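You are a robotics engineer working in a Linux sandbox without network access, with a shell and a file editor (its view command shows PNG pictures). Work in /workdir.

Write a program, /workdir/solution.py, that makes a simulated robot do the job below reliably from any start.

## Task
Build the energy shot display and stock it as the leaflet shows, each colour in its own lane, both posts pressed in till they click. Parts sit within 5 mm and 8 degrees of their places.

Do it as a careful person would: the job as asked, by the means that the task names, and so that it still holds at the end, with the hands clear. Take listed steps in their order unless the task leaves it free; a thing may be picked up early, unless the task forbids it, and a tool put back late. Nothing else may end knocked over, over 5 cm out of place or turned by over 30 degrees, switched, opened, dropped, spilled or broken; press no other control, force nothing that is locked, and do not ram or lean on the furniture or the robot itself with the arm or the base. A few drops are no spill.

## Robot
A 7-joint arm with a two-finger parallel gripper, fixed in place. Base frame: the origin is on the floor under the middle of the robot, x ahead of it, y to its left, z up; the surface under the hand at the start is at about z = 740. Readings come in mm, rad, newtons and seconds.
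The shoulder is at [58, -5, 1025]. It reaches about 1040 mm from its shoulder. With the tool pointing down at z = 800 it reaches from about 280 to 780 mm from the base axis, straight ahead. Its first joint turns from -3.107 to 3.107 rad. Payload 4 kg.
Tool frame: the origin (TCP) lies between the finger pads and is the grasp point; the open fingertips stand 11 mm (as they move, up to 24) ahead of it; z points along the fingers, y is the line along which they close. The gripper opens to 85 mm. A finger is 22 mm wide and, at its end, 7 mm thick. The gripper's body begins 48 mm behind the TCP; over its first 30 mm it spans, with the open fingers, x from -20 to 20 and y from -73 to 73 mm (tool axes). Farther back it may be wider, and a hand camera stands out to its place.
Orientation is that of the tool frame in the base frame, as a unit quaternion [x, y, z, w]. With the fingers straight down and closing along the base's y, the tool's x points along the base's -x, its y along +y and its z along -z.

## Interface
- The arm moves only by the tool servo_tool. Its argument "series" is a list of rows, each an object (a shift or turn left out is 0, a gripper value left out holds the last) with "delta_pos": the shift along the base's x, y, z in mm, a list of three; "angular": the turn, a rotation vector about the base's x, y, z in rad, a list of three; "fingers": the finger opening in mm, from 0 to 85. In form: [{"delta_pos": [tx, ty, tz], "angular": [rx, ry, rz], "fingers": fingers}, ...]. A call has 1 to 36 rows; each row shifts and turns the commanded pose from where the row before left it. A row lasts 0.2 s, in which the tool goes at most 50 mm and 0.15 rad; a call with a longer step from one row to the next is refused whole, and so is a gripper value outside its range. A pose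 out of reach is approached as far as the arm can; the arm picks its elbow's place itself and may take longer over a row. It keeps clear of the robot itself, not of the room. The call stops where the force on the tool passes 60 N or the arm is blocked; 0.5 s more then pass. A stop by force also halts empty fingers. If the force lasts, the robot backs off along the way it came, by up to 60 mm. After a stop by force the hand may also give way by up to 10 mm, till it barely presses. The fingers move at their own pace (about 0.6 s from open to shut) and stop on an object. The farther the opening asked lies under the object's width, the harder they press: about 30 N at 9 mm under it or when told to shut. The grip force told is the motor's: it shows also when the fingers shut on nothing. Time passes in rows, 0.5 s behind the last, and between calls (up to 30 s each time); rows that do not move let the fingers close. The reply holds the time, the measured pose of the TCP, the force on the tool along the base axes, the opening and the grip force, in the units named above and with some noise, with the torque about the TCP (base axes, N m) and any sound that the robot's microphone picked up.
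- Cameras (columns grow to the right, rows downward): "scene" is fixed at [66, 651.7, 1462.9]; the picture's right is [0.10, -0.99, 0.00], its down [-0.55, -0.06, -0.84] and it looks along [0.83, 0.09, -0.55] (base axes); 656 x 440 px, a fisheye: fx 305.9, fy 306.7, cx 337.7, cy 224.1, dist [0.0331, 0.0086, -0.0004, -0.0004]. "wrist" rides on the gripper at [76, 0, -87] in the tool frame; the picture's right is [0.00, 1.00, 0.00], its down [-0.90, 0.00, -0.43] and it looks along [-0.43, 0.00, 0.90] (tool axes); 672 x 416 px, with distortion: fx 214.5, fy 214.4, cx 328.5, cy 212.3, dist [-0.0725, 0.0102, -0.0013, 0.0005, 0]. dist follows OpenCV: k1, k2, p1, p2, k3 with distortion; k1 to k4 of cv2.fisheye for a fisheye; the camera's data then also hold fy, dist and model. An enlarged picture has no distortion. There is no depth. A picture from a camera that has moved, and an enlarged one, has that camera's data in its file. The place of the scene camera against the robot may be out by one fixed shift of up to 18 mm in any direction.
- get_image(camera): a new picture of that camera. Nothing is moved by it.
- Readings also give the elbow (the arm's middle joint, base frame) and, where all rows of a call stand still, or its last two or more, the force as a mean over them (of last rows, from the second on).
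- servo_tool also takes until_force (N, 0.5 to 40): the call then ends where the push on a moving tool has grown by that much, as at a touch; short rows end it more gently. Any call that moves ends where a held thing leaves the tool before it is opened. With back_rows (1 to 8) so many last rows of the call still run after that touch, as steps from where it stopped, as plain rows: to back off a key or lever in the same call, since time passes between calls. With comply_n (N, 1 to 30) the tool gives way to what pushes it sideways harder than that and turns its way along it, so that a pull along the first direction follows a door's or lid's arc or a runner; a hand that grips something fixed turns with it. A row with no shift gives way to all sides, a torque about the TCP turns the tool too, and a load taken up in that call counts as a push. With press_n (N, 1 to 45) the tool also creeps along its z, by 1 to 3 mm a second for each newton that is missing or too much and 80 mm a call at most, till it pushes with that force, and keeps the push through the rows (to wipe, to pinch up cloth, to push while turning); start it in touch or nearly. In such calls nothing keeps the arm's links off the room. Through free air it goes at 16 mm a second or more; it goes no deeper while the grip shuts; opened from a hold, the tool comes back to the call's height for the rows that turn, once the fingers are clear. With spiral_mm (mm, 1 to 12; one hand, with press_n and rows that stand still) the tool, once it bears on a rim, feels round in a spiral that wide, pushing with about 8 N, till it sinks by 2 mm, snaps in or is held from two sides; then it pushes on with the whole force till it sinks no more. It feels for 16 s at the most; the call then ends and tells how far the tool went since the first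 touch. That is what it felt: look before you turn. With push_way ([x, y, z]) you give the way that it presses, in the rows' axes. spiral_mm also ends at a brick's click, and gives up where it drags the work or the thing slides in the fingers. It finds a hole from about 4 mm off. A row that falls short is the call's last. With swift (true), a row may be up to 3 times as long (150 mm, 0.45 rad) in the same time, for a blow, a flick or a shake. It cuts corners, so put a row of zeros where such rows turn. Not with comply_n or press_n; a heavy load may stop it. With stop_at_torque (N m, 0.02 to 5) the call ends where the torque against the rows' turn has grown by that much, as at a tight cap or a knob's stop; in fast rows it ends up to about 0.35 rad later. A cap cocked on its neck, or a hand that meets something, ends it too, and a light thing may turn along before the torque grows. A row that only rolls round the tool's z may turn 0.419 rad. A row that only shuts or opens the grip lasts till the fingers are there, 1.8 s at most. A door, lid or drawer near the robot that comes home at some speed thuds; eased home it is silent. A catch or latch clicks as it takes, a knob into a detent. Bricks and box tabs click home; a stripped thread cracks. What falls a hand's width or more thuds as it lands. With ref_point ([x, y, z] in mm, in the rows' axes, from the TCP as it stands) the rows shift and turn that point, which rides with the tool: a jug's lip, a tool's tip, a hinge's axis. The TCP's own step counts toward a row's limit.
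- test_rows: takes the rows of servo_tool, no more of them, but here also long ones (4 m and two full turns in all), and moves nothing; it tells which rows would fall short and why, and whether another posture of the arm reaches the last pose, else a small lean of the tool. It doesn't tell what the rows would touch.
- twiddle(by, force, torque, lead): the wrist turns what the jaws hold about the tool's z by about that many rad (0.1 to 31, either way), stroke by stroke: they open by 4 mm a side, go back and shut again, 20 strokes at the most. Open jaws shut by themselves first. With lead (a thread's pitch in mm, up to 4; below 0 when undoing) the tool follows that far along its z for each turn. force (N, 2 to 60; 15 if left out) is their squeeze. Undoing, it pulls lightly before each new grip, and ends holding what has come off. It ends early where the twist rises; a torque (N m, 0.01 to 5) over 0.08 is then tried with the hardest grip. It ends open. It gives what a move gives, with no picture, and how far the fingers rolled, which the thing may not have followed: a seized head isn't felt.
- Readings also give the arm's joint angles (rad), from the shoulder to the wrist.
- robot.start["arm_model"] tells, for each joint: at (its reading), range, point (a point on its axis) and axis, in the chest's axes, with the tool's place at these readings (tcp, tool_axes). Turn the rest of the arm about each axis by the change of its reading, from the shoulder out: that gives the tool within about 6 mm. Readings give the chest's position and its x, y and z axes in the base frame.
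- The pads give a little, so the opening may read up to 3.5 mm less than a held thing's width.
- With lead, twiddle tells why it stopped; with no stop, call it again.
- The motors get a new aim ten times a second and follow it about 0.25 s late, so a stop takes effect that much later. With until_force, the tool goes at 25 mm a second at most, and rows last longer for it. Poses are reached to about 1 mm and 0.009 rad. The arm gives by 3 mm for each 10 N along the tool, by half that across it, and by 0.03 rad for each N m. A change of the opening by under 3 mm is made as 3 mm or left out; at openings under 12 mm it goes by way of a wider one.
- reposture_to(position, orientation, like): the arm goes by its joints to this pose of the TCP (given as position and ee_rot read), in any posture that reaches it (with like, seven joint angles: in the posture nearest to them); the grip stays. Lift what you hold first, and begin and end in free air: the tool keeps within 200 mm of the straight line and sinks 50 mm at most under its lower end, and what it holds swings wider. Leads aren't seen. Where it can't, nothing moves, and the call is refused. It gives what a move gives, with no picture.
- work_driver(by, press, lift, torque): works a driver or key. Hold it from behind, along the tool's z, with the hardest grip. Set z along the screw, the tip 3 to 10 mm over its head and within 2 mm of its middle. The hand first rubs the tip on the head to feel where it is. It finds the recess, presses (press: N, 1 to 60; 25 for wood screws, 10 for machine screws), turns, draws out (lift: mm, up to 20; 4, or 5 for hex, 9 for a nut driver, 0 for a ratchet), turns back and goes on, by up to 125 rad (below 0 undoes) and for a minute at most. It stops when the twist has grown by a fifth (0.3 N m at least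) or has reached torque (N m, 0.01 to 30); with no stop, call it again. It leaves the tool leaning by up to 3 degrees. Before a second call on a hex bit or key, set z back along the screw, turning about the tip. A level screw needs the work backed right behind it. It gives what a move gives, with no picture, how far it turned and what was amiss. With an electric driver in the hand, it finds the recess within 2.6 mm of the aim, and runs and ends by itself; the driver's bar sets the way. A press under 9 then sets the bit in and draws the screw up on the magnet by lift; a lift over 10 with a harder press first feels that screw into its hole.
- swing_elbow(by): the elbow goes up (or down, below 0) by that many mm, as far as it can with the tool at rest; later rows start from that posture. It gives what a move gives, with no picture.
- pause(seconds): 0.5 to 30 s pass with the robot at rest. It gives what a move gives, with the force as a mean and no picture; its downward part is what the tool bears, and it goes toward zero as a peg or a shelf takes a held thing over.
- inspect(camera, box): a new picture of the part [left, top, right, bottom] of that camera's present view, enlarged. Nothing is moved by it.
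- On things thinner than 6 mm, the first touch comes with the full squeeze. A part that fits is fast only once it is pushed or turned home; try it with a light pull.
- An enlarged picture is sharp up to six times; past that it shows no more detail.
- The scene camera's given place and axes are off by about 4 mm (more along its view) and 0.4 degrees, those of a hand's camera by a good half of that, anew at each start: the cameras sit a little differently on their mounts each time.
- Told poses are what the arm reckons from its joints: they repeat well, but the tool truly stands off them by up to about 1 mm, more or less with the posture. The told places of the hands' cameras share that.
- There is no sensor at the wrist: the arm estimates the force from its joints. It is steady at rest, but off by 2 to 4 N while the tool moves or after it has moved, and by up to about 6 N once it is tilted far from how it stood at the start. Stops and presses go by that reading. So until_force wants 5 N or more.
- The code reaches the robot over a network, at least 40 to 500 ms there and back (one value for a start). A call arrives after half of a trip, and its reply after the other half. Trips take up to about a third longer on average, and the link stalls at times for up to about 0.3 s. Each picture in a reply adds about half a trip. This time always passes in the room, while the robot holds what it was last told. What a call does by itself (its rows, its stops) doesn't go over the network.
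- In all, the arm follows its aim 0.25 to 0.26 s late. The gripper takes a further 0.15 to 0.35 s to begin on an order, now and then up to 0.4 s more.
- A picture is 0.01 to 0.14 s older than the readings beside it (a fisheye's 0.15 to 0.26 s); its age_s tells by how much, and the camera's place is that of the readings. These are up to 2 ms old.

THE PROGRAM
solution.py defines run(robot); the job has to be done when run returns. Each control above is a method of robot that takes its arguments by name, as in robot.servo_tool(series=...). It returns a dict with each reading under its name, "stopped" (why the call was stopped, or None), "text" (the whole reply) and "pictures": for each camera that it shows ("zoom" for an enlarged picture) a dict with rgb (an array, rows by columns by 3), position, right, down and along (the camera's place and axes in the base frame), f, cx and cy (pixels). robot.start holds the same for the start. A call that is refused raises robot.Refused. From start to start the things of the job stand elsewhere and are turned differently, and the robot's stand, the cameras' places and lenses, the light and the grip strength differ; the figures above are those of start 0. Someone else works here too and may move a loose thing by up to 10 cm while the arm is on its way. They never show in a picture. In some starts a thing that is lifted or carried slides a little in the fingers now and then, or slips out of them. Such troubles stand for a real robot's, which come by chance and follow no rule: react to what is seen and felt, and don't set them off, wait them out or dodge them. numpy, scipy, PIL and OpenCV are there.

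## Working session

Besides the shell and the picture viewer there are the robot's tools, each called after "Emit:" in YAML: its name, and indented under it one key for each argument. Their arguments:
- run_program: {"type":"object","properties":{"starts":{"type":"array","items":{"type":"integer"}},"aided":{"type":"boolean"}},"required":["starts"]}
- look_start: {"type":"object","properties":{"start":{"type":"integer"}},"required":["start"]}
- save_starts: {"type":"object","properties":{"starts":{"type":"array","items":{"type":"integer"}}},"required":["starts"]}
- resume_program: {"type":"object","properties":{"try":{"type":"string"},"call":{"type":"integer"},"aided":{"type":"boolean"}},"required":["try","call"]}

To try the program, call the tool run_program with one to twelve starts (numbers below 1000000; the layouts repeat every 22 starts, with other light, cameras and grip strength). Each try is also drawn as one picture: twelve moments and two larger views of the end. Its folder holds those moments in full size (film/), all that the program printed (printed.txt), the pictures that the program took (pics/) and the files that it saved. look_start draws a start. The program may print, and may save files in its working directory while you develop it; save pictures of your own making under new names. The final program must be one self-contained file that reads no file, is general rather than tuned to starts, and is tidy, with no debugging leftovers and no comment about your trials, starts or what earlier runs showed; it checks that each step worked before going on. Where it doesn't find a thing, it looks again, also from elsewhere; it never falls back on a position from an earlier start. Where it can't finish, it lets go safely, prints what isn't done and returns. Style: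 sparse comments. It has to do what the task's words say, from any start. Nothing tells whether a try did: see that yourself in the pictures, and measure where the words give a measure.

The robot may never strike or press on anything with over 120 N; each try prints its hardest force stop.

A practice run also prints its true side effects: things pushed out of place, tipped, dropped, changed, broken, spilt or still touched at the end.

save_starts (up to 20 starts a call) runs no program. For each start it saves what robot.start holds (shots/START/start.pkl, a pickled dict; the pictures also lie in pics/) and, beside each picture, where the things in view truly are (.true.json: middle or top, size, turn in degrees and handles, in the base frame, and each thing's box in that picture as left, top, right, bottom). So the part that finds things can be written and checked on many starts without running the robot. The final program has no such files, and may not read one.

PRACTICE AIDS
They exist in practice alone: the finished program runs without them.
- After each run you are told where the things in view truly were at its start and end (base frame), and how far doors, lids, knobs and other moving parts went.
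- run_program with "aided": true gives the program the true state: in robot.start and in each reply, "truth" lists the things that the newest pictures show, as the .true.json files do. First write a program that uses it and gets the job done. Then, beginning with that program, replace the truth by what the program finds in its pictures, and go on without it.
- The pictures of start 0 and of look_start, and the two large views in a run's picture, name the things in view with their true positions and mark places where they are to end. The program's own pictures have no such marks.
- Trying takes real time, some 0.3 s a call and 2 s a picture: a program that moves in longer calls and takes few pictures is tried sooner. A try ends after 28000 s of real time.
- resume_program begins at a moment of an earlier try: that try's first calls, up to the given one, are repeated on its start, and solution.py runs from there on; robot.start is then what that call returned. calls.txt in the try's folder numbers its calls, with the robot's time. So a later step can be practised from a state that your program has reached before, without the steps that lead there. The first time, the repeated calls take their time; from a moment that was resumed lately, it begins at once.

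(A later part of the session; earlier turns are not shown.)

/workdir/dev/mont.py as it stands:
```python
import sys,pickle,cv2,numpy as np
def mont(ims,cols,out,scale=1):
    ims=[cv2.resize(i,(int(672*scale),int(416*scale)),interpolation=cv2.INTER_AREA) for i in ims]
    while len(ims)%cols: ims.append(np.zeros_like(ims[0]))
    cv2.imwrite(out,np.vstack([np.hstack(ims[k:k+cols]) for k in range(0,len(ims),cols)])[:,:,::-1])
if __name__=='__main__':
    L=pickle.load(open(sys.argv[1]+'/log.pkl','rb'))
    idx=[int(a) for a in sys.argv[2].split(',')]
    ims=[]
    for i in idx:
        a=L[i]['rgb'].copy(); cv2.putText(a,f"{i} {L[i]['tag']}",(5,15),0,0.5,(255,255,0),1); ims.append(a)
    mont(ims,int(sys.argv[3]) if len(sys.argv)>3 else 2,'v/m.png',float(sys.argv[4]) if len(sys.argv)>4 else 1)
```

```bash
cd /workdir && cat dev/src/d_bench.py dev/src/e_plan.py
```

```text
# ---------------------------------------------------------------- what stands where

# Seen from the foot's bearing: angle, roll and lean of the views over the table.
SURVEY = (((0, 0, 0.2), (0.42, 0, 0.25), (0.42, 1.57, 0.25), (-0.42, 0, 0.25), (-0.42, -1.57, 0.35)),
          ((-0.55, -0.7, 0.3), (-0.2, 0.8, 0.35), (0.2, -0.8, 0.35), (0.7, 0.4, 0.3)))


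def inside_by(outline, points):
    """How far the points lie within the convex hull of the outline, seen from above."""
    sides = ConvexHull(outline[:, :2]).equations
    return -(points[:, :2] @ sides[:, :2].T + sides[:, 2]).max(axis=1)


class Bench:
    def __init__(self, arm):
        self.arm, self.table = arm, 740.0
        self.foot = Thing("foot", "black", np.eye(4))
        self.things, self.lanes, self.outline = [self.foot], {}, None

    def distance(self, points, but):
        return np.min([thing.distance(points) for thing in self.things if thing is not but], axis=0)

    def clearance(self, points, but=()):
        """The least distance from the points to the things, as far as it matters."""
        room = 40.0
        for thing in self.things:
            near = norm(points - thing.middle, axis=1) < norm(thing.shape.size) / 2 + room
            if thing not in but and near.any():
                room = min(room, thing.distance(points[near]).min())
        return room

    def beyond(self, points):
        """How far the points stand out over the work and the robot's base, where the room is unknown."""
        return -inside_by(np.vstack([self.outline, SHOULDER + ring(280)]), points).min()

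    def skyline(self, margin, but):
        """A function that gives, for points, the top of whatever stands within the margin."""
        def cells(points):
            return tuple(np.int32(np.clip(points[..., i] / 4 + 350.5, 0, 699)) for i in (0, 1))

        tops = np.full((700, 700), self.table)
        for thing in self.things:
            if thing is not but:
                np.maximum.at(tops, cells(thing.skin), thing.skin[:, 2])
        tops = cv2.dilate(tops, cv2.getStructuringElement(cv2.MORPH_ELLIPSE, (margin // 4 * 2 + 7,) * 2))
        tops = cv2.erode(tops, np.ones((5, 5)))
        return lambda points: tops[cells(points)]

    def worth(self, spots, rooms):
        """How good these spots are for a part: roomy, well on the table and not too far out."""
        too_far = np.maximum(norm((spots - SHOULDER)[:, :2], axis=1) - 580, 0)
        return np.minimum(rooms, inside_by(self.outline, spots)) - 0.3 * too_far

    def free_spots(self):
        spots = lattice(self.foot.middle, 480, 20, self.table).reshape(-1, 3)
        worth = self.worth(spots, self.distance(spots + 10 * UP, self.arm.load).clip(max=110))
        for _ in range(5):
            yield spots[worth.argmax()]
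            worth[norm(spots - spots[worth.argmax()], axis=1) < 90] = -np.inf

    def go(self, goal, gap=None, lowest=0.0):
        """Travels high enough for the hand and its load to clear what stands on the way."""
        arm, load = self.arm, self.arm.load
        arm.mend_posture()
        body = hand_skin(round(max(arm.gap, gap or 0)))[::2]
        if load:
            body = np.vstack([body, apply(load.local, load.shape.skin)])
        skyline = self.skyline(18, load)
        arc = arm.arc(goal, self.table + max(lowest, 60 if load else 150))
        way = np.linspace(0, norm(arc[-1][:3, 3] - arc[0][:3, 3]), len(arc))
        lifts = np.zeros(len(arc))
        lifts[[0, -1]] = np.array([arm.aim[2, 3], goal[2, 3]]) - arc[0][2, 3]
        for _ in range(2):
            bodies = np.array([apply(leaned_into_reach(raised(*pair)), body) for pair in zip(arc, lifts)])
            lifts += np.maximum((skyline(bodies) + 26 - bodies[..., 2]).max(axis=1), 0)
            lifts = np.maximum((lifts - np.abs(way[:, None] - way)).max(axis=1), 0)
        up, down = ([leaned_into_reach(pose) for pose in straight(end, raised(end, arc[0][2, 3] + lift - end[2, 3]))]
                    for end, lift in ((arm.aim, lifts[0]), (goal, lifts[-1])))
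        arm.arrive(up, speed=25, rest=0)
        arm.arrive([leaned_into_reach(raised(*pair)) for pair in zip(arc, lifts)] + down[::-1] + [goal],
                   speed=30 if load else 42, gap=gap)
        arm.keep_elbow_up()

    def view_from(self, point, roll, lean, points=None):
        tool = leaned_into_reach(upright_tool(point, bearing(point) + roll, lean), spare=8)
        self.go(tool, None if self.arm.load else 85, lowest=210)
        return self.arm.look(points)

    def views_round(self, middle, offset, points=None):
        middle = around_base(np.clip(radius_of(middle), 330, 680), bearing(middle), self.table)
        while self.outline is not None and self.beyond(middle[None]) > -65:
            middle += 5 * unit((self.outline.mean(axis=0) - middle) * (1, 1, 0))
        for roll in (-2.0, 0, 2.0) if self.arm.joints[6] < 0 else (2.0, 0, -2.0):
            yield self.view_from(apply(flat(*middle, bearing(middle) + roll), (offset, 0, 210)), roll, 0.1, points)

    def spot_foot(self, view, half):
        fits = [Fit([view], self.foot, [], on_table(8, 0.06, 10), (6, 3, 1.5), guess)
                for rough in find([view], self.foot, self.table, view.tool[:3, 3], half, [], least=0.2)
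                for guess in either_way(self.foot, rough.pose)]
        fits = [fit for fit in fits if fit.support > 0.5]
        if fits:
            self.foot.pose = max(fits, key=lambda fit: fit.support).pose
        return bool(fits)

    def find_foot(self):
        view = self.arm.look()
        for angle in (0.6, 0, 1.2, -0.5, 0.3):
            if self.spot_foot(view, 500):
                middle = self.foot.middle
                view = self.view_from(around_base(min(radius_of(middle), 520), bearing(middle), 1040), 0, 0.2)
                if self.spot_foot(view, 200) and self.calibrate() > 0.8:
                    self.table = self.foot.pose[2, 3]
                    return
            view = self.view_from(around_base(480, angle, 1100), 0, 0.2)
        raise Impasse("the display's foot isn't to be seen")

    def calibrate(self):
        arm, foot_views, pad_views = self.arm, [], []
        for view in self.views_round(self.foot.middle, -45, self.foot.pose[:3, 3] + ring(120)):
            foot_views.append(view)
            pad_views.append(arm.look(apply(arm.pose, SHAPES["pads"].corners * 1.1)))
            pad_views[-1].free[:] = 1
        agreement = calibrate(arm.mount, self.foot, foot_views, pad_views)
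        arm.mount.cast = colour_cast(foot_views, self.foot)
        return agreement

    def survey(self):
        self.find_foot()
        middle, views = self.foot.middle, []
        for stations in SURVEY:
            for angle, roll, lean in stations:
                point = around_base(min(radius_of(middle), 520) - 10, bearing(middle) + angle, self.table + 335)
                views.append(self.view_from(point, roll, lean))
            try:
                return self.take_stock(views)
            except Trouble:
                if stations is SURVEY[-1]:
                    raise

    def add(self, views, kind, colour, count=1, contents=()):
        thing = Thing(kind, colour, np.eye(4))
        parts = [Thing(*content, thing) for content in contents]
        fits = find(views, thing, self.table, self.foot.middle, 640, self.things + parts, count)
        if len(fits) < count:
            raise Trouble(f"not every {thing} is to be seen")
        thing.pose = fits[0].pose
        self.things += [thing] + parts + [Thing(kind, colour, fit.pose) for fit in fits[1:]]

    def read_leaflet(self, views):
        leaflet, fits = Thing("leaflet", "white", np.eye(4)), []
        bars = matches(views, Thing("bar", "red", np.eye(4)), self.table + PLAN_BAR[2, 3],
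                       self.foot.middle, 640, self.things, room=45)
        for (_, bar), turn in product(islice(bars, 4), (0, np.pi)):
            guess = bar @ flat(0, 0, 0, turn) @ inv(PLAN_BAR) @ LEAFLET_REST
            fits.append(Fit(views, leaflet, self.things, (6, 6, 4, 0.02, 0.03, 0.05), (14, 9, 5, 3),
                            guess, guess @ frame(PLAN_RIM.mean(axis=0))))
        fits = [fit for fit in fits if fit.support > 0.6]
        if not fits:
            raise Trouble("the leaflet isn't to be seen")
        leaflet.pose = max(fits, key=lambda fit: fit.support).pose
        self.things.append(leaflet)
        shown = {colour: sum(sample(view.likeness(colour) * view.free, view.project(apply(leaflet.pose, PLAN_LANES)))
                             for view in views).mean(axis=1) for colour in FLAVOURS}
        order = max(permutations(FLAVOURS), key=lambda order: sum(shown[c][i] for i, c in enumerate(order)))
        self.lanes = dict(zip(order, LANES))

    def take_stock(self, views):
        self.things = [self.foot]
        self.add(views, "rack", "wood", contents=RACK_PARTS)
        self.add(views, "header", "red")
        self.read_leaflet(views)
        for colour in FLAVOURS:
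            self.add(views, "bottle", colour, len(WELL_ROWS))
        self.add(views, "stand", "wood", contents=STAND_PARTS)
        corners = np.vstack([thing.corners for thing in self.things])
        self.outline = corners[ConvexHull(corners[:, :2]).vertices]

    def confirm(self, views, thing, leeway, spans=(6, 3, 1.5), pivot=None, least=0.45):
        """Whether the thing is about where it should be; if so, its pose is brought up to date."""
        fit = Fit(views, thing, self.things, leeway, spans, pivot=pivot)
        if fit.support > least:
            thing.pose = fit.pose
        return fit.support > least

    def sightings(self, views, thing, middle):
        """Poses in which the thing shows: standing on the table, or lying anyhow and looked at more closely."""
        if thing.kind in (*HOLDERS, "bottle", "header"):
            for fit in find(views, thing, self.table, middle, 160, self.things):
                if thing.kind == "header":
                    fit = any_way_up(views, thing, self.things, fit.pose, on_table(2, 0.02), (2,))
                if fit.support > 0.55:
                    yield fit.pose
        if thing.kind not in HOLDERS:
            for fit in find_fallen(views, thing, middle, 150, self.things, self.skyline(0, thing))[:2]:
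                seen = Thing(thing.kind, thing.colour, fit.pose)
                if fit.score > (0.38 if inside_by(self.outline, seen.middle[None]) > 10 else 0.55):
                    closer = list(self.views_round(seen.middle, -10, 1.3 * seen.corners - 0.3 * seen.middle))
                    check = any_way_up(closer, thing, self.things, fit.pose, fit.leeway, (9, 6, 3, 1.5))
                    seen.pose = check.pose
                    possible = seen.corners[:, 2].min() > self.table - 5 and self.distance(seen.middle[None], thing) > -2
                    if possible and check.support > max(0.95 - fit.score, 0.35):
                        yield check.pose

    def find_again(self, views, thing, middle):
        if self.confirm(views, thing, on_table(4, 0.03), least=0.62):
            return True
        pose = next(self.sightings(views, thing, middle), None)
        if pose is not None:
            thing.holder, thing.pose = None, pose
        return pose is not None

    def review(self, thing):
        """Finds the thing and its neighbours again: round where it was, then farther afield."""
        last = thing.middle
        spots = lattice(last, 660, 220, self.table).reshape(-1, 3)
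        for spot in sorted(spots[inside_by(self.outline, spots) > -100], key=lambda spot: norm(spot - last)):
            views = list(self.views_round(spot, 20))
            for other in self.things:
                loose = other.holder is None and other is not thing and other.kind != "leaflet"
                if loose and other.distance(spot[None]) < 110:
                    self.find_again(views, other, other.middle)
            if self.find_again(views, thing, spot):
                return
        raise Impasse(f"the {thing} isn't to be found")


# ---------------------------------------------------------------- choosing grips

# From the part's top. Along the part, height, yaw, width, opening to take it, opening to let go, cost.
TOP_GRIPS = {
    "panel": [(x, 72, 0, 5, 24, 16, cost) for x, cost in ((28, 0), (0, 0.4), (-28, 0.6), (55, 1.2), (-55, 1.5))],
    "divider": [(x, 50, 0, 5, 24, 16, cost) for x, cost in ((0, 0), (25, 0.3), (-25, 0.6))],
    "header": [(x, 38, 0, 22, 42, 36, cost) for x, cost in ((35, 0), (0, 1), (-35, 2))],
    "tag": [(0, 45, np.pi / 2, 56, 72, 63, 0)],
    "bottle": [(0, 66, 0, 34, 50, 41, 0), (0, 75, 0, 34, 50, 41, 0.5), (0, 101, 0, 26, 40, 33, 2)],
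    "post": [(0, 106, 0, 16, 36, 30, 0), (0, 128, 0, 16, 36, 30, 1.5)],
}
# From the side of a part that lies. Places (along, reach past the middle, height), yaw, width, opening.
SIDE_GRIPS = {
    "panel": ([(0, 2, 41), (35, 2, 41), (-35, 2, 41)], 0, 82, 85),
    "divider": ([(0, 2, 28), (30, 2, 28), (-30, 2, 28)], 0, 56, 66),
    "header": ([(0, 9, 25), (40, 9, 25), (-40, 9, 25)], 0, 50, 64),
    "tag": ([(0, 2, 27)], np.pi / 2, 56, 66),
    "bottle": ([(0, 14, 45), (0, 14, 25), (0, 8, 45)], np.pi / 2, 34, 48),
    "post": ([(0, 7, 75), (0, 7, 105), (0, 7, 45)], np.pi / 2, 16, 30),
}
LEANS = np.arange(-8, 9) / 10
RESTS = {"upright": [(0, 0, 0)], "on end": [(0, np.pi / 2, 0), (0, -np.pi / 2, 0)], "lying": [(-np.pi / 2, 0, 0)]}
TRIES = {"upright": 3, "on end": 40, "lying": 40}

Grip = namedtuple("Grip", "tool width opening release approach cost")
Plan = namedtuple("Plan", "cost part grip start goal")


@lru_cache(maxsize=None)
def grips_of(kind, any_side):
    shape, grips = SHAPES[kind], []
    for (x, z, yaw, *gaps, cost), lean in product(TOP_GRIPS[kind], LEANS):
        grips.append(Grip(upright_tool((x, 0, z), yaw, lean), *gaps, shape.size[2] - z + 45, cost + 3 * abs(lean)))
    if any_side:
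        overturned = turned_about(np.eye(4), shape.middle, (0, np.pi, 0))
        grips += [grip._replace(tool=overturned @ grip.tool) for grip in grips if grip.width == shape.size[1]]
    places, yaw, width, opening = SIDE_GRIPS[kind]
    for place, turn, lean in product(places, (0, np.pi), LEANS) if any_side else ():
        tips = upright_tool((0, 0, 5 + 6 * abs(np.sin(lean))), yaw + turn, lean)
        tool = frame(place, (np.pi / 2, 0, 0)) @ backed_off(tips, fingertip(width) - 5)
        grips.append(Grip(tool, width, opening, opening, 55, 3 if place == places[0] else 5))
    grips = [grip for grip in grips if min(box.distance(apply(inv(grip.tool), shape.skin)).min()
                                           for box in hand_boxes(grip.opening)) > 1]
    return sorted(grips, key=lambda grip: grip.cost)


def twins(kind, pose):
    """The poses in which the part looks just the same."""
    count = 24 if kind in ROUND else 2
    return [pose @ flat(0, 0, 0, 2 * np.pi * i / count) for i in range(count)]


def resting_places(bench, part, way):
    """Poses on free spots of the table. The panel lies on the foot, and stands on end only in a slot."""
    rests = [frame(turn=turn) @ frame(-part.shape.middle) for turn in RESTS[way]]
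    spots = [apply(bench.foot.pose, FOOT_TOP * UP)] if (part.kind, way) == ("panel", "lying") else bench.free_spots()
    spots = [flat(*spot, yaw) for spot in spots for yaw in np.arange(12) * np.pi / 6]
    if (part.kind, way) == ("panel", "on end"):
        spots = [spot for seat in (PANEL_SEAT, *DIVIDER_SEATS) for spot in twins("panel", bench.foot.pose @ seat)]
    return [spot @ raised(rest, -apply(rest, part.shape.corners)[:, 2].min()) for spot in spots for rest in rests]


def on_foot(bench, part, pose):
    return apply(pose, part.shape.corners)[:, 2].min() > bench.table + SEAT_FLOOR / 2


def reach_cost(tool):
    spare = min(reach_left(tool), reach_left(raised(tool, 35)))
    roll, tilt = abs(to_polar(tool)[3]) / np.pi, np.arccos(np.clip(-tool[2, 2], -1, 1))
    if spare < 0 or tilt > 1.1:
        return np.inf
    return max(25 - spare, 0) / 15 + 0.3 * roll + roll ** 6 + 12 * max(tilt - 0.8, 0)


def room_cost(bench, part, tool, gaps, least=1.5):
    hand = apply(tool, hand_skin(*gaps))
    rooms, beyond = (bench.clearance(hand, but=[part]), hand[:, 2].min() - bench.table), bench.beyond(hand)
    if min(rooms) < least or beyond > 110:
        return np.inf
    return np.interp(rooms, (-2, 1.5, 5, 9, 25), (14, 2.6, 1, 0.27, 0)).sum() + max(beyond - 60, 0) ** 2 / 800


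def sight_cost(bench, part, goal, tool):
    """How much of the part's lower end is hidden just before it goes in."""
    above = raised(goal, 30)
    eye = (raised(tool, 30) @ bench.arm.mount.told)[:3, 3]
    outline = apply(above, part.shape.edges(apply(inv(above), eye))[0])
    low = outline[outline[:, 2] < outline[:, 2].min() + 20]
    return 2 * np.any([t.hides(eye, low, 2) for t in bench.things if t is not part], axis=0).mean()


def standing_cost(bench, part, goal):
    skin = apply(raised(goal, 40 * on_foot(bench, part, goal)), part.shape.skin)
    room = min(bench.clearance(skin, but=[part]), inside_by(bench.outline, skin).min() + 8)
    return np.inf if room < 8 else max(18 - room, 0) / 4


def putting_cost(bench, part, grip, to_table, goal, tool):
    return (room_cost(bench, part, tool, (grip.width, grip.release))
            + (standing_cost(bench, part, goal) if to_table else sight_cost(bench, part, goal, tool)))


def cheapest(poses, grip, limit, further_cost):
    best = (limit, None)
    poses = [pose for pose in poses if (pose @ grip.tool)[2, 2] < -0.4]
    for cost, pose in sorted(((reach_cost(pose @ grip.tool), pose) for pose in poses), key=lambda pair: pair[0]):
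        if cost < best[0]:
            best = min(best, (cost + further_cost(pose, pose @ grip.tool), pose), key=lambda pair: pair[0])
    return best


def planner(bench, part, pose, to_table=False):
    """A function that finds the grip to take the part from this pose to one of some goals, if there is one."""
    @lru_cache(maxsize=None)
    def taking(index):
        gaps = grips[index].width, grips[index].opening
        return cheapest(twins(part.kind, pose), grips[index], np.inf,
                        lambda _, tool: room_cost(bench, part, tool, gaps, -2 if to_table else 1.5))

    def best_plan(goals):
        best = Plan(np.inf, part, None, None, None)
        for index, grip in enumerate(grips):
            if grip.cost < best.cost and grip.cost + taking(index)[0] < best.cost:
                cost, start = taking(index)
                putting, goal = cheapest(goals, grip, best.cost - grip.cost - cost,
                                         partial(putting_cost, bench, part, grip, to_table))
                if goal is not None:
                    best = Plan(grip.cost + cost + putting, part, grip, start, goal)
        return best

    grips = grips_of(part.kind, to_table)
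    return best_plan


def handiest(routes):
    """The first list of plans without an awkward one in it, or else the least awkward."""
    best, least = [], np.inf
    for plans in filter(None, routes):
        awkward = max(plan.cost for plan in plans) + len(plans)
        if awkward < least:
            best, least = plans, awkward
        if least < 11:
            break
    return best


def route(bench, part, pose, seats, ways):
    """Plans that take the part to a seat, resting it on the table in each of the ways first; none if that fails."""
    best_plan = planner(bench, part, pose, to_table=bool(ways))
    if not ways:
        return [plan for plan in [best_plan(seats)] if plan.grip]
    plans = sorted((best_plan([place]) for place in resting_places(bench, part, ways[0])), key=lambda plan: plan.cost)
    routes = ([plan] + route(bench, part, plan.goal, seats, ways[1:]) for plan in plans[:TRIES[ways[0]]] if plan.grip)
    return min(islice((plans for plans in routes if len(plans) > 1), 6), default=[],
               key=lambda plans: sum(plan.cost for plan in plans))


def way_out(bench, part, gap):
    """The tool's pose that pins a hemmed-in part under the fingertips, and the shift that drags it into the open."""
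    def cost(tool):
        return reach_cost(tool) + room_cost(bench, part, tool, (gap,))

    shifts = np.array([ring(length, count=72) for length in range(15, 280, 15)])
    rooms = np.array([[bench.distance(part.skin + shift, part).min() for shift in row] for row in shifts])
    open_way = np.minimum.accumulate(rooms) > -5
    shifts, rooms = shifts[open_way], rooms[open_way].clip(max=45)
    shifts = shifts[np.argsort(norm(shifts, axis=1) / 15 - bench.worth(part.middle + shifts, rooms))]
    places, across = SIDE_GRIPS[part.kind][:2]
    yaws = across + np.arange(0, 8, 4 if part.kind in ROUND else 1) * np.pi / 4
    pins = [frame((x, -part.shape.size[1] / 2, z), (np.pi / 2, 0, 0)) @ upright_tool((0, 0, 0), yaw, lean)
            for (x, _, z), yaw, lean in product(places, yaws, LEANS[2::3])]
    tools = [backed_off(pose @ pin, fingertip(gap)) for pose, pin in product(twins(part.kind, part.pose), pins)]
    tools = sorted((tool for tool in tools if tool[2, 2] < -0.8), key=lambda tool: cost(tool) + 20 * tool[2, 2])
    for shift, tool in product(shifts[:100], tools[:6]):
        if all(cost(frame(share * shift) @ tool) < np.inf for share in np.linspace(0, 1, 8)):
            return tool, shift
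    raise Trouble("no grip gets at it")
```

```bash
cd /workdir && cat dev/brief.sh dev/raw.sh; cat dev/replay.py | head -40; dev/brief.sh 024_start55 2>&1 | cut -c1-400 | head -30
```

```text
#!/bin/sh
# one line per step; ODD=1 shows only the steps with something unusual
for d in "$@"; do echo "=== $d"; grep -v '^      [cf][0-9]' /workdir/runs/$d/printed.txt | grep . | tr -s ' ' | awk '/^##/{printf "\n"} {printf "%s;", $0} END{print ""}' | sed 's/\[ /[/g; s/ \]/]/g; s/ 0\./ ./g' | awk -v odd=$ODD '!odd || /REVIEW c[0-9]* [^b]|looking|down.*down|Not done|Traceback|built|withdraw| \.[0-4][0-9][; ]/' | cut -c1-${W:-330}; done
#!/bin/sh
# raw.sh RUNDIR first last : log lines of these calls
awk -v a=$2 -v b=$3 '{if(match($0,/ c[0-9]+ /)) c=substr($0,RSTART+2,RLENGTH-3)+0} c>=a&&c<=b' /workdir/runs/$1/printed.txt | sed 's/{"joints[^}]*}//; s/"joints allow[^]]*]//; s/the commanded.*//' | tr -s ' ' | cut -c1-${W:-190}
"""python3 replay.py RUN [fits to draw, e.g. 12,13 or 12+13] [cols] [scale]; caches fits in /tmp"""
import sys,os,glob,pickle,io,contextlib,cv2,numpy as np,types
from mont import mont
def rundir(r): return glob.glob('/workdir/runs/'+r.replace(':','_start'))[0]
def load(r):
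    d=rundir(r); L=pickle.load(open(d+'/log.pkl','rb'))
    files=sorted(glob.glob(d+'/pics/*.png'),key=lambda f:(int(os.path.basename(f).split('_')[0]),f)); i=0
    for n,kw,q in L:
        for k in sorted(q['pictures']):
            while k not in os.path.basename(files[i]): i+=1
            q['pictures'][k]['file']=files[i]; i+=1
    return L
def withrgb(q): return dict(q,pictures={k:dict(p,rgb=cv2.imread(p['file'])[:,:,::-1].copy()) for k,p in q['pictures'].items()})
class Done(BaseException): pass
class Robot:
    class Refused(Exception): pass
    def __init__(s,L): s.L=L; s.i=0; s.start=withrgb(L[0][2])
    def __getattr__(s,name):
        def call(**kw):
            s.i+=1
            if s.i>=len(s.L) or s.L[s.i][0]!=name: raise Done('diverged at %d %s'%(s.i,name))
            return withrgb(s.L[s.i][2])
        return call
def cases(r):
    """every small Fit of the run as plain data"""
    f=rundir(r)+'/cases.pkl'
    if os.path.exists(f): return pickle.load(open(f,'rb'))
    G={'__name__':'sol'}; exec(compile(open(rundir(r)+'/solution.py').read(),'sol','exec'),G); out=[]
    vi=G['View'].__init__
    def vinit(self,picture,*a,**k): vi(self,picture,*a,**k); self.pic={k:v for k,v in picture.items() if k!='rgb'}
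    G['View'].__init__=vinit
    def fit(self,views,thing,others,*a,**k):
        c=dict(views=[(v.pic,v.gap) for v in views],mount=(views[0].mount.told,views[0].mount.error,views[0].mount.cast),thing=(thing.kind,thing.colour,thing.pose),others=[(t.kind,t.colour,t.pose) for t in others if t is not thing],a=a,k=k,held=type(thing.holder).__name__=='Arm',call=R.i)
        G['_fit_init'](self,views,thing,others,*a,**k); c['pose']=self.pose; c['support']=self.support
        if len(views)<=3: out.append(c)
    G['Fit'].__init__=fit; R=Robot(load(r))
    with contextlib.redirect_stdout(io.StringIO()):
        try: G['_run'](R)
        except (Done,Exception) as e: sys.stderr.write(repr(e)+'\n')
    pickle.dump(out,open(f,'wb')); return out
=== 024_start55

## c32 yellow panel; ra .84; pa .86; touch .3; fo .94; pa .85; down [0.6 -0.1 -22.2];
## c51 white divider; ra .87; di 1.00; touch .2; fo .92; di .95; down [0. -0.7 -21.8];
## c70 white divider; ra .95; di 1.00; touch -0.1; fo .87; di .96; down [0.4 -0.2 -21.8];
## c89 white divider; ra .97; di 1.00; touch -0.1; fo .78; di .98; down [0.4 . -22.2];
## c108 white divider; ra .90; di .96; touch -0.1; fo .83; di .95; down [0.3 .1 -21.9];
## c127 orange bottle; bo .85 d1.4; fo .89; bo .68; down [0.7 -0.1 -22.];
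## c142 green bottle; bo .85; fo .91; bo .69; down [0.2 .2 -21.8];
## c157 purple bottle; bo .75 d1.4; fo .90; bo .69; down [0. .6 -22.1];
## c172 orange bottle; bo .86; fo .94; bo .61; down [0.6 -0.1 -22.];
## c187 green bottle; bo .89; fo .77; bo .62; down [0.7 -0.2 -22.1];
## c202 purple bottle; bo .75; fo .88; bo .56; down [0.4 -0.2 -21.8];
## c217 orange bottle; bo .86; fo .91; bo .61; down [0. -0.4 -21.8];
## c232 green bottle; bo .76 d1.3; fo .91; bo .49; down [0.6 -0.2 -21.9];
## c247 purple bottle; bo .75; fo .75; bo .50; down [-0.2 -0. -22.1];
## c262 orange tag; ra .91; ta .96; fo .77; ta .88; down [-0. -0.5 -21.8];
## c277 green tag; ra .92; ta .96; fo .74; ta .91; down [0.1 -0.1 -22.];
## c292 purple tag; ra .96; ta .91; fo .79; ta .81; down [-0.4 . -22.1];
## c307 grey post; st .78; po .72; fo .70 d1.5; po .66; down [0.3 -0.1 -20.6]; press True;
## c324 grey post; st .70; po .87; fo .64; po .58; down [1.2 .1 -20.8]; press True; REVIEW c341 black foot; fo .94; at [497. -30. 744.] [0. . 1.];
## c351 red header; he .76; touch 6.6; he .46; down [3.9 .4 3.6];red header: there is nothing to be felt beside its seat; looking again; SETDOWN c376 [0. . 1. 730.]; he .71 d2.3; REVIEW c382 red header; he .94 d2.8; at [540. -310. 755.] [0. . 1.]; he .99; touch 1.0; he .98; down [-0.2 -0.2 .2]; touch -0.2; he .99; down [-0.3 .2 
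```

```bash
cd /workdir && W=230 dev/raw.sh 024_start55 322 420; ls runs/024_start55 runs/024_start55/film; cat dev/x_log.py
```

```text
 c322 770s servo 3 [570.9, 97.0, 842.4] F [0.9, -0.3, 0.1] g 30.4 0.1 
 c323 772s servo 4 [570.6, 97.0, 858.3] F [-0.4, 0.5, -0.7] g 30.4 0.1 
## c324 grey post

 c324 774s servo 5 [570.0, 96.9, 908.7] F [0.9, -0.3, -0.5] g 30.4 0.1 
 c325 775s servo 4 {'until_force': 15} [571.3, 97.4, 922.7] F [0.6, 1.3, 0.3] g 30.4 0.0 
 c326 780s servo 20 [509.0, -452.0, 931.8] F [-0.8, 0.3, 1.7] g 36.5 0.0 
 f111 c327 wood stand n 376 sup 0.70 [0.55 0.47 0. ] [ 0. 0. -1.5] sd [0.26 0.34 0. ]
 st 0.70
 f112 c327 grey post n 268 sup 0.87 [ 0.03 -0.08 0. ] [0. 0. 0.] sd [0.25 0.25 0. ]
 po 0.87
 c328 782s servo 3 [510.0, -452.1, 920.1] F [0.3, 0.7, 1.3] g 36.5 0.1 
 c329 786s servo 18 {'until_force': 10} [510.0, -452.7, 841.6] F [0.7, -1.0, 0.1] g 36.5 0.0 
 c330 788s servo 3 [510.3, -452.1, 842.4] F [-0.1, -0.9, 0.7] g 16.0 37.7 
 c331 790s servo 5 [509.8, -452.3, 871.8] F [0.3, 0.4, -0.6] g 16.0 37.4 
 c332 791s servo 3 [510.1, -451.9, 888.1] F [-0.6, 0.3, -0.2] g 16.0 37.3 
 c333 795s servo 17 [597.0, -137.7, 952.2] F [-0.1, 0.3, -1.4] g 16.0 37.2 
 f113 c334 black foot n 253 sup 0.98 [1.71 0.4 0. ] [ 0. 0. -0.] sd [0.38 0.32 0. ]
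 c335 799s servo 15 {'until_force': 12} [597.6, -137.4, 890.0] F [-0.6, -0.4, 1.0] g 16.0 36.7 
 f114 c336 black foot n 224 sup 0.64 [-0.72 -0.24 0. ] [ 0. 0. -0.] sd [0.37 0.28 0. ]
 fo 0.64
 f115 c336 grey post n 148 sup 0.58 [-0.26 -0. 0. ] [0. 0.4 0. ] sd [0.85 0.15 0. ]
 po 0.58
 c337 805s servo 30 {'until_force': 8} [598.8, -137.4, 844.6] F [0.8, 0.4, 1.9] g 16.0 37.7 stopped in row 27: FORCE 
 down [ 1.2 0.1 -20.8]
 c338 807s servo 6 {'press_n': 16, 'push_way': [0, 0, -1]} [598.4, -137.7, 843.3] F [-4.6, 0.6, 14.9] g 16.0 36.8 {'heard': 'snap'}
 press True
 c339 810s servo 3 [598.4, -137.7, 843.2] F [-0.4, 0.3, 1.4] g 30.4 0.0 
 c340 811s servo 4 [597.8, -137.1, 865.8] F [-0.1, 0.1, -0.5] g 30.4 0.1 
 REVIEW c341 black foot
 c341 813s servo 5 [597.8, -136.6, 931.8] F [-0.8, -0.7, 0.4] g 30.4 0.2 
 c342 814s servo 3 {'until_force': 15} [598.1, -136.9, 940.7] F [-0.4, 1.6, -0.2] g 30.4 0.1 
 c343 818s servo 16 [487.0, -47.3, 939.8] F [0.7, -1.6, 0.9] g 85.1 0.0 
 c345 819s servo 1 [487.0, -47.3, 939.7] F [0.7, -1.6, 0.9] g 85.1 0.1 
 c346 824s servo 21 [517.3, -30.8, 940.0] F [0.4, -0.8, 0.9] g 85.1 0.0 
 c348 826s servo 1 [517.3, -30.8, 940.0] F [0.3, -0.8, 0.9] g 85.1 0.1 
 c349 830s servo 21 [490.8, -10.4, 940.5] F [0.1, -0.3, 1.3] g 85.1 0.1 
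 f116 c350 black foot n 555 sup 0.94 [-0.19 -0.57 0. ] [0. 0. 0.09] sd [0.18 0.21 0. ]
 fo 0.94
 at [497. -30. 744.] [0. 0. 1.]
## c351 red header

 c351 832s servo 1 [490.8, -10.4, 940.6] F [0.0, -0.4, 1.3] g 85.1 0.0 
 c352 839s servo 33 [326.7, -128.5, 824.8] F [0.6, -1.3, 1.4] g 42.2 0.0 
 f117 c353 red header n 290 sup 0.76 [-0.36 0.19 0. ] [ 0. 0. -0.49] sd [0.29 2.53 0. ]
 he 0.76
 c354 841s servo 3 [326.2, -129.0, 812.6] F [0.2, 0.1, 0.5] g 42.2 0.1 
 c355 844s servo 11 {'until_force': 10} [326.3, -128.2, 768.1] F [-0.9, -0.5, 1.6] g 42.2 0.1 
 c356 845s servo 3 [326.4, -128.2, 768.2] F [-1.0, -0.8, 1.7] g 22.1 36.3 
 c357 847s servo 5 [325.8, -128.8, 798.0] F [0.3, 0.5, -2.3] g 22.1 36.2 
 c358 848s servo 3 [326.6, -128.5, 805.9] F [0.0, 1.6, -0.8] g 22.1 36.0 
 c359 852s servo 16 [588.3, -54.5, 961.0] F [-1.0, 0.7, 0.6] g 22.1 36.4 
 f118 c360 black foot n 74 sup 1.00 [ 0.44 -0.05 0. ] [ 0. 0. -0.06] sd [0.91 0.61 0. ]
 c361 854s servo 4 {'until_force': 12} [588.4, -54.6, 950.7] F [0.9, -1.0, -0.7] g 22.1 35.7 

 c362 855s servo 3 [589.9, -66.4, 950.7] F [0.2, -0.6, -1.2] g 22.1 35.8 
 c363 860s servo 23 {'until_force': 15} [590.1, -64.8, 919.9] F [-2.1, -1.1, 1.0] g 22.1 36.4 stopped in row 22: FORCE 
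 c364 862s servo 2 [589.9, -64.9, 925.9] F [-2.0, 1.2, -1.0] g 22.1 36.7 
 c365 863s servo 5 [588.5, -61.9, 933.9] F [0.4, -9.5, -2.8] g 22.1 35.7 
 c366 865s servo 3 {'until_force': 15} [588.1, -57.3, 935.0] F [0.4, -13.0, -1.5] g 22.1 36.3 
 touch 6.6
 f119 c367 red header n 96 sup 0.46 [ 0.1 -0.71 0. ] [ 0. -0.76 0. ] sd [0.84 0.1 0. ]
 he 0.46
 c368 868s servo 22 {'until_force': 8} [589.6, -58.5, 922.8] F [-0.2, -1.9, -0.8] g 22.1 36.7 stopped in row 10: FORCE 
 down [3.9 0.4 3.6]
 c369 869s servo 4 [589.2, -58.4, 947.1] F [-0.1, 0.0, -1.6] g 22.1 36.5 
 c370 870s servo 1 [589.1, -58.2, 950.7] F [0.8, -0.3, -1.5] g 22.1 36.3 
 c371 872s servo 3 [588.5, -53.0, 954.8] F [1.1, -1.4, -1.6] g 22.1 36.5 
 f120 c372 black foot n 72 sup 0.59 [-1.48 2.15 0. ] [0. 0. 1.12] sd [1.67 0.66 0. ]
 c373 874s servo 5 {'until_force': 12} [588.5, -53.8, 945.1] F [-0.5, -0.6, 0.3] g 22.1 35.9 

 c374 875s servo 3 [589.7, -65.2, 944.6] F [-0.4, 0.2, -0.6] g 22.1 36.2 
 c375 880s servo 23 {'until_force': 15} [590.3, -63.9, 907.1] F [-2.3, 1.6, 7.1] g 22.1 36.7 
red header: there is nothing to be felt beside its seat; looking again
 SETDOWN c376 [ 0. 0. 1. 730.]
 c376 882s servo 4 [589.9, -64.7, 943.8] F [0.4, 0.3, -1.5] g 22.1 36.7 
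 c377 886s servo 16 [566.8, -326.7, 793.1] F [1.5, 0.9, 0.4] g 22.1 37.0 
 f121 c378 red header n 93 sup 0.71 [-0.07 -0.09 2.29] [-1.4 6.77 0. ] sd [0.57 0.27 1.34]
 he 0.71 d2.3
 c379 890s servo 22 {'until_force': 6} [565.5, -326.2, 767.7] F [0.6, -0.3, 2.0] g 22.1 36.1 stopped in row 15: FORCE 
 c380 892s servo 3 [566.9, -326.5, 768.1] F [-0.3, -0.8, -0.2] g 36.5 0.0 
 c381 893s servo 3 [569.0, -329.3, 797.6] F [0.6, 1.0, -0.4] g 36.5 0.1 
 REVIEW c382 red header
 c382 895s servo 8 [569.2, -329.4, 940.0] F [-0.8, -0.5, -0.1] g 36.5 0.1 
 c383 900s servo 20 [540.6, -290.0, 939.6] F [-0.6, 1.3, 1.3] g 85.1 0.1 
 c385 902s servo 1 [540.6, -290.0, 939.7] F [-0.5, 1.3, 1.2] g 85.1 0.1 
 c386 906s servo 21 [554.0, -320.8, 939.5] F [-1.8, 0.2, -0.2] g 85.1 0.1 
 c388 908s servo 1 [554.0, -320.8, 939.6] F [-1.8, 0.3, -0.2] g 85.1 0.1 
 c389 912s servo 21 [519.8, -319.9, 940.1] F [-1.8, 0.0, 1.6] g 85.1 0.1 
 f122 c390 red header n 1228 sup 0.94 [ 2.78 -0.13 0. ] [ 0. 0. -0.06] sd [0.22 0.19 0. ]
 he 0.94 d2.8
 at [ 540. -310. 755.] [0. 0. 1.]

 c391 914s servo 1 [519.8, -319.9, 940.1] F [-1.8, 0.0, 1.5] g 85.1 0.0 
 c392 919s servo 23 [570.0, -327.5, 825.0] F [0.0, -0.6, 0.2] g 42.2 0.1 
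 f123 c393 red header n 291 sup 0.99 [-0.06 0.28 0. ] [ 0. 0. -0.04] sd [0.2 0.2 0. ]
 he 0.99
 c394 921s servo 3 [570.0, -327.8, 813.2] F [-1.5, -0.5, 0.8] g 42.2 0.0 
 c395 924s servo 12 {'until_force': 10} [569.9, -327.6, 767.9] F [-0.1, 0.6, 0.8] g 42.2 0.1 
 c396 926s servo 3 [570.0, -327.6, 768.1] F [0.0, 0.0, 2.1] g 22.1 35.9 
 c397 928s servo 5 [569.8, -328.0, 798.1] F [0.3, 0.1, -1.6] g 22.1 35.8 
 c398 929s servo 4 [570.0, -327.8, 833.0] F [-1.2, 0.4, -2.6] g 22.1 35.5 
 c399 933s servo 16 [588.1, -55.4, 960.9] F [-0.2, 0.9, -0.3] g 22.1 35.6 
 f124 c400 black foot n 74 sup 0.64 [-2.35 2.26 0. ] [0. 0. 1.03] sd [1.51 0.71 0. ]
 c401 935s servo 4 {'until_force': 12} [588.3, -55.6, 951.4] F [-1.5, -0.2, -0.3] g 22.1 35.8 

 c402 936s servo 3 [589.4, -66.9, 950.7] F [0.6, 0.3, -0.3] g 22.1 36.1 
 c403 941s servo 23 {'until_force': 15} [590.4, -66.5, 925.2] F [-1.7, 0.0, 0.8] g 22.1 35.6 stopped in row 19: FORCE 
 c404 942s servo 2 [588.5, -65.7, 931.2] F [-0.6, 0.7, -1.9] g 22.1 36.1 
 c405 943s servo 5 [586.5, -54.6, 939.3] F [-0.3, -1.4, -1.0] g 22.1 35.8 
 touch 1.0
 f125 c406 red header n 101 sup 0.98 [ 0.02 -0.06 0. ] [0. 0.35 0. ] sd [0.16 0.08 0. ]
 he 0.98
 c407 947s servo 22 {'until_force': 8} [589.2, -55.1, 925.3] F [-0.2, -0.5, 0.8] g 22.1 35.3 stopped in row 12: FORCE 
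 c408 948s servo 15 {'until_force': 8} [587.9, -55.1, 925.2] F [0.4, -1.2, 0.8] g 22.1 36.5 stopped in row 4: FORCE 
 down [-0.2 -0.2 0.2]
 c409 950s servo 4 [588.1, -55.0, 949.6] F [-0.4, 0.2, -1.8] g 22.1 36.3 
 c410 951s servo 3 [588.0, -55.2, 959.4] F [-0.9, -0.7, -1.3] g 22.1 35.5 
 c411 952s servo 3 [588.2, -55.1, 959.9] F [-0.5, 0.5, -0.8] g 22.1 36.4 
 f126 c412 black foot n 72 sup 0.57 [-0.78 2.41 0. ] [0. 0. 1.11] sd [2.25 0.73 0. ]
 c413 954s servo 4 {'until_force': 12} [589.2, -54.6, 950.3] F [-0.7, 0.0, 0.5] g 22.1 36.3 

 c414 956s servo 3 [589.4, -66.3, 949.6] F [0.6, 1.2, -0.5] g 22.1 35.9 
 c415 960s servo 23 {'until_force': 15} [590.0, -66.1, 925.2] F [-2.3, -1.0, 0.4] g 22.1 36.0 stopped in row 19: FORCE 
 c416 961s servo 2 [589.1, -65.4, 931.2] F [0.7, -0.7, -1.4] g 22.1 35.6 
 c417 963s servo 5 [587.8, -55.5, 939.2] F [0.7, -1.1, -1.0] g 22.1 36.1 
 touch -0.2
 f127 c418 red header n 101 sup 0.99 [0.21 0.12 0. ] [0. 0.33 0. ] sd [0.16 0.08 0. ]
 he 0.99
 c419 966s servo 22 {'until_force': 8} [588.8, -54.6, 925.4] F [-0.3, -1.2, 1.5] g 22.1 36.1 stopped in row 11: FORCE 
 c420 968s servo 15 {'until_force': 8} [588.3, -54.9, 925.2] F [-0.1, -0.5, 1.6] g 22.1 36.2 stopped in row 5: FORCE 
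 down [-0.3 0.2 0.2]
runs/024_start55:
calls.txt
fallen.pkl
film
film.png
log.pkl
pics
printed.txt
solution.py

runs/024_start55/film:
00_0s.png
01_102s.png
02_219s.png
03_546s.png
04_941s.png
05_1284s.png
06_1754s.png
07_2400s.png
08_3105s.png
09_3818s.png
10_4459s.png
11_5155s.png


import pickle as _pk, traceback as _tb, time as _tm
np.set_printoptions(precision=2, suppress=True, linewidth=200)
_LOG = []


class _Rec:
    def __init__(self, robot):
        self._r, self.start, self.Refused = robot, robot.start, robot.Refused
        self._keep('start', {}, robot.start)

    def _keep(self, name, kw, r):
        q = dict(r)
        q['pictures'] = {k: dict(p, rgb=None) for k, p in r.get('pictures', {}).items()}
        _LOG.append((name, kw, q))
        if name not in ('start', 'get_image', 'inspect'):
            extra = {k: v for k, v in r.items() if k not in ('stopped', 'text', 'clock', 'position', 'ee_rot', 'force', 'moment', 'finger_gap', 'finger_force', 'joint angles', 'elbow', 'chest position', 'chest axes', 'pictures', 'truth', 'mean force', 'stops so far') and not k.lstrip().startswith(("joints allow", "stopped in", "the tool went"))}
            print('      c%d %.0fs' % (len(_LOG) - 1, r['clock']), name[:5], len(kw.get('series', ())), {k: v for k, v in kw.items() if k != 'series'} or '', r.get('position'), 'F', r.get('force'), 'g', r.get('finger_gap'), r.get('finger_force'), (r['stopped'] or '').split(';')[0].replace('the force on the tool changed by as much as was asked', 'FORCE'), extra or '')

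    def __getattr__(self, name):
        def call(**kw):
            r = getattr(self._r, name)(**kw)
            self._keep(name, kw, r)
            return r
        return call


_fit_init, _run, _FITS, _LAST = Fit.__init__, run, [], []


def _fit(self, views, thing, *a, **k):
    _fit_init(self, views, thing, *a, **k)
    _LAST[:] = [self]
    if len(views) <= 3:
        _FITS.append(self if _KEEP else None)
        print('      f%d c%d' % (len(_FITS) - 1, len(_LOG) - 1), thing, 'n', self.count, 'sup %.2f' % self.support, self.change[:3], np.degrees(self.change[3:]), 'sd', self.spread[:3])


Fit.__init__, _KEEP = _fit, False


def _trace(cls, name, before=None, after=None):
    old = getattr(cls, name)

    def new(self, *a, **k):
        if before:
            print(before(self, *a, **k))
        r = old(self, *a, **k)
        if after:
            print(after(self, r, *a, **k))
        return r
    setattr(cls, name, new)


_off = lambda s: s.offset[:3, 3].round(1)
_trace(Job, 'fill', lambda s, st: '## c%d %s %s' % (len(_LOG), st.colour, st.kind))
_trace(Job, 'set_down', lambda s, g: '   SETDOWN c%d %s' % (len(_LOG), g[2].round(1)))
_trace(Job, 'drag_out', lambda s, p: '   DRAG c%d' % len(_LOG))
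_trace(Job, 'next_moves', None, lambda s, r, *a: '' if len(r) == 1 else '   PLAN ' + ' '.join('%.0f' % p.cost for p in r))
_trace(Seating, 'lower', None, lambda s, r, n: '   down %s' % _off(s))
_trace(Seating, 'press', None, lambda s, r: '   press %s' % r)
_trace(Seating, 'touch', lambda s: setattr(s, '_l', s.part.local) or '', lambda s, r: '   touch %.1f' % (s.part.pose - s.arm.pose @ s._l)[2, 3])
_trace(Bench, 'review', lambda s, t: '   REVIEW c%d %s' % (len(_LOG), t), lambda s, r, t: '   at %s %s' % (t.middle.round(), t.pose[2, :3]))
_trace(Bench, 'confirm', None, lambda s, r, v, t, *a, **k: '   %s %.2f%s' % (t.kind[:2], _LAST[0].support, '' if norm(_LAST[0].change[:3]) < 1.2 else ' d%.1f' % norm(_LAST[0].change[:3])))
_fallen, _CASES = find_fallen, []


def find_fallen(views, thing, middle, half, others, ground):
    fits = _fallen(views, thing, middle, half, others, ground)
    print('   FALLEN%d' % len(_CASES), thing, ' '.join('%.2f/%.2f' % (f.score, f.support) for f in fits[:3]))
    m = views[0].mount
    _CASES.append(dict(calls=[(v.call, v.gap) for v in views], mount=(m.told, m.error, m.cast), thing=(thing.kind, thing.colour, thing.pose), middle=middle,
                       others=[(t.kind, t.colour, t.pose) for t in others if t is not thing], found=fits[0].pose))
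    return fits


_look = Arm.look


def _newlook(self, *a, **k):
    v = _look(self, *a, **k)
    v.call = len(_LOG) - 1
    return v


Arm.look = _newlook


def run(robot):
    try:
        _run(_Rec(robot))
    except Exception:
        _tb.print_exc()
        print(_tb.format_exc())
    if not _KEEP:
        _pk.dump(_LOG, open('log.pkl', 'wb'))
        _pk.dump(_CASES, open('fallen.pkl', 'wb'))
        print('cpu', round(_tm.process_time()), 'clock', _LOG[-1][2].get('clock'))
        print(' ' * 2500 + '.')
```

```bash
cd /workdir && sed -n 40,100p dev/replay.py; cat dev/mont.py; grep -n "header" runs/024_start55/printed.txt | head -8 | cut -c1-200
```

```text
    pickle.dump(out,open(f,'wb')); return out
def unpack(c):
    import lib
    m=lib.Mount(c['mount'][0]); m.error,m.cast=c['mount'][1:]
    V=[lib.View(dict(p,rgb=cv2.imread(p['file'])[:,:,::-1].copy()),m,g) for p,g in c['views']]
    return V,lib.Thing(*c['thing']),[lib.Thing(*t) for t in c['others']]
if __name__=='__main__':
    import lib
    a=sys.argv; ims=[]
    for grp in a[2].split(','):
        im=None
        if grp[0]=="c":
            L=load(a[1]); j=int(grp[1:])
            while not L[j][2]["pictures"]: j+=1
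            grp="c%d"%j
            q=load(a[1])[int(grp[1:])][2]; im=np.uint8(255*(list(withrgb(q)['pictures'].values())[0]['rgb']/255)**0.75)
        else:
          for i in grp.split('+'):
            c=cases(a[1])[int(i)]; f=lib.Fit(*unpack(c),*c['a'],**c['k']); im=lib.overlay(f,0,im)
            print(i,c['thing'][:2],f.count,round(f.support,2),f.change[:3],np.degrees(f.change[3:]))
        cv2.putText(im,grp,(5,15),0,0.5,(255,255,0),1); ims.append(im)
    mont(ims,int(a[3]) if len(a)>3 else 2,'/workdir/v/m.png',float(a[4]) if len(a)>4 else 1)
import sys,pickle,cv2,numpy as np
def mont(ims,cols,out,scale=1):
    ims=[cv2.resize(i,(int(672*scale),int(416*scale)),interpolation=cv2.INTER_AREA) for i in ims]
    while len(ims)%cols: ims.append(np.zeros_like(ims[0]))
    cv2.imwrite(out,np.vstack([np.hstack(ims[k:k+cols]) for k in range(0,len(ims),cols)])[:,:,::-1])
if __name__=='__main__':
    L=pickle.load(open(sys.argv[1]+'/log.pkl','rb'))
    idx=[int(a) for a in sys.argv[2].split(',')]
    ims=[]
    for i in idx:
        a=L[i]['rgb'].copy(); cv2.putText(a,f"{i} {L[i]['tag']}",(5,15),0,0.5,(255,255,0),1); ims.append(a)
    mont(ims,int(sys.argv[3]) if len(sys.argv)>3 else 2,'v/m.png',float(sys.argv[4]) if len(sys.argv)>4 else 1)
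534:## c351 red header
538:      f117 c353 red header n 290 sup 0.76 [-0.36  0.19  0.  ] [ 0.    0.   -0.49] sd [0.29 2.53 0.  ]
555:      f119 c367 red header n 96 sup 0.46 [ 0.1  -0.71  0.  ] [ 0.   -0.76  0.  ] sd [0.84 0.1  0.  ]
567:red header: there is nothing to be felt beside its seat; looking again
571:      f121 c378 red header n 93 sup 0.71 [-0.07 -0.09  2.29] [-1.4   6.77  0.  ] sd [0.57 0.27 1.34]
576:   REVIEW c382 red header
583:      f122 c390 red header n 1228 sup 0.94 [ 2.78 -0.13  0.  ] [ 0.    0.   -0.06] sd [0.22 0.19 0.  ]
589:      f123 c393 red header n 291 sup 0.99 [-0.06  0.28  0.  ] [ 0.    0.   -0.04] sd [0.2 0.2 0. ]
```

```bash
cd /workdir/dev && python3 replay.py 024:55 c353,c360,c367,c372,c400,c406 2 0.9
```

```text
(no output)
```

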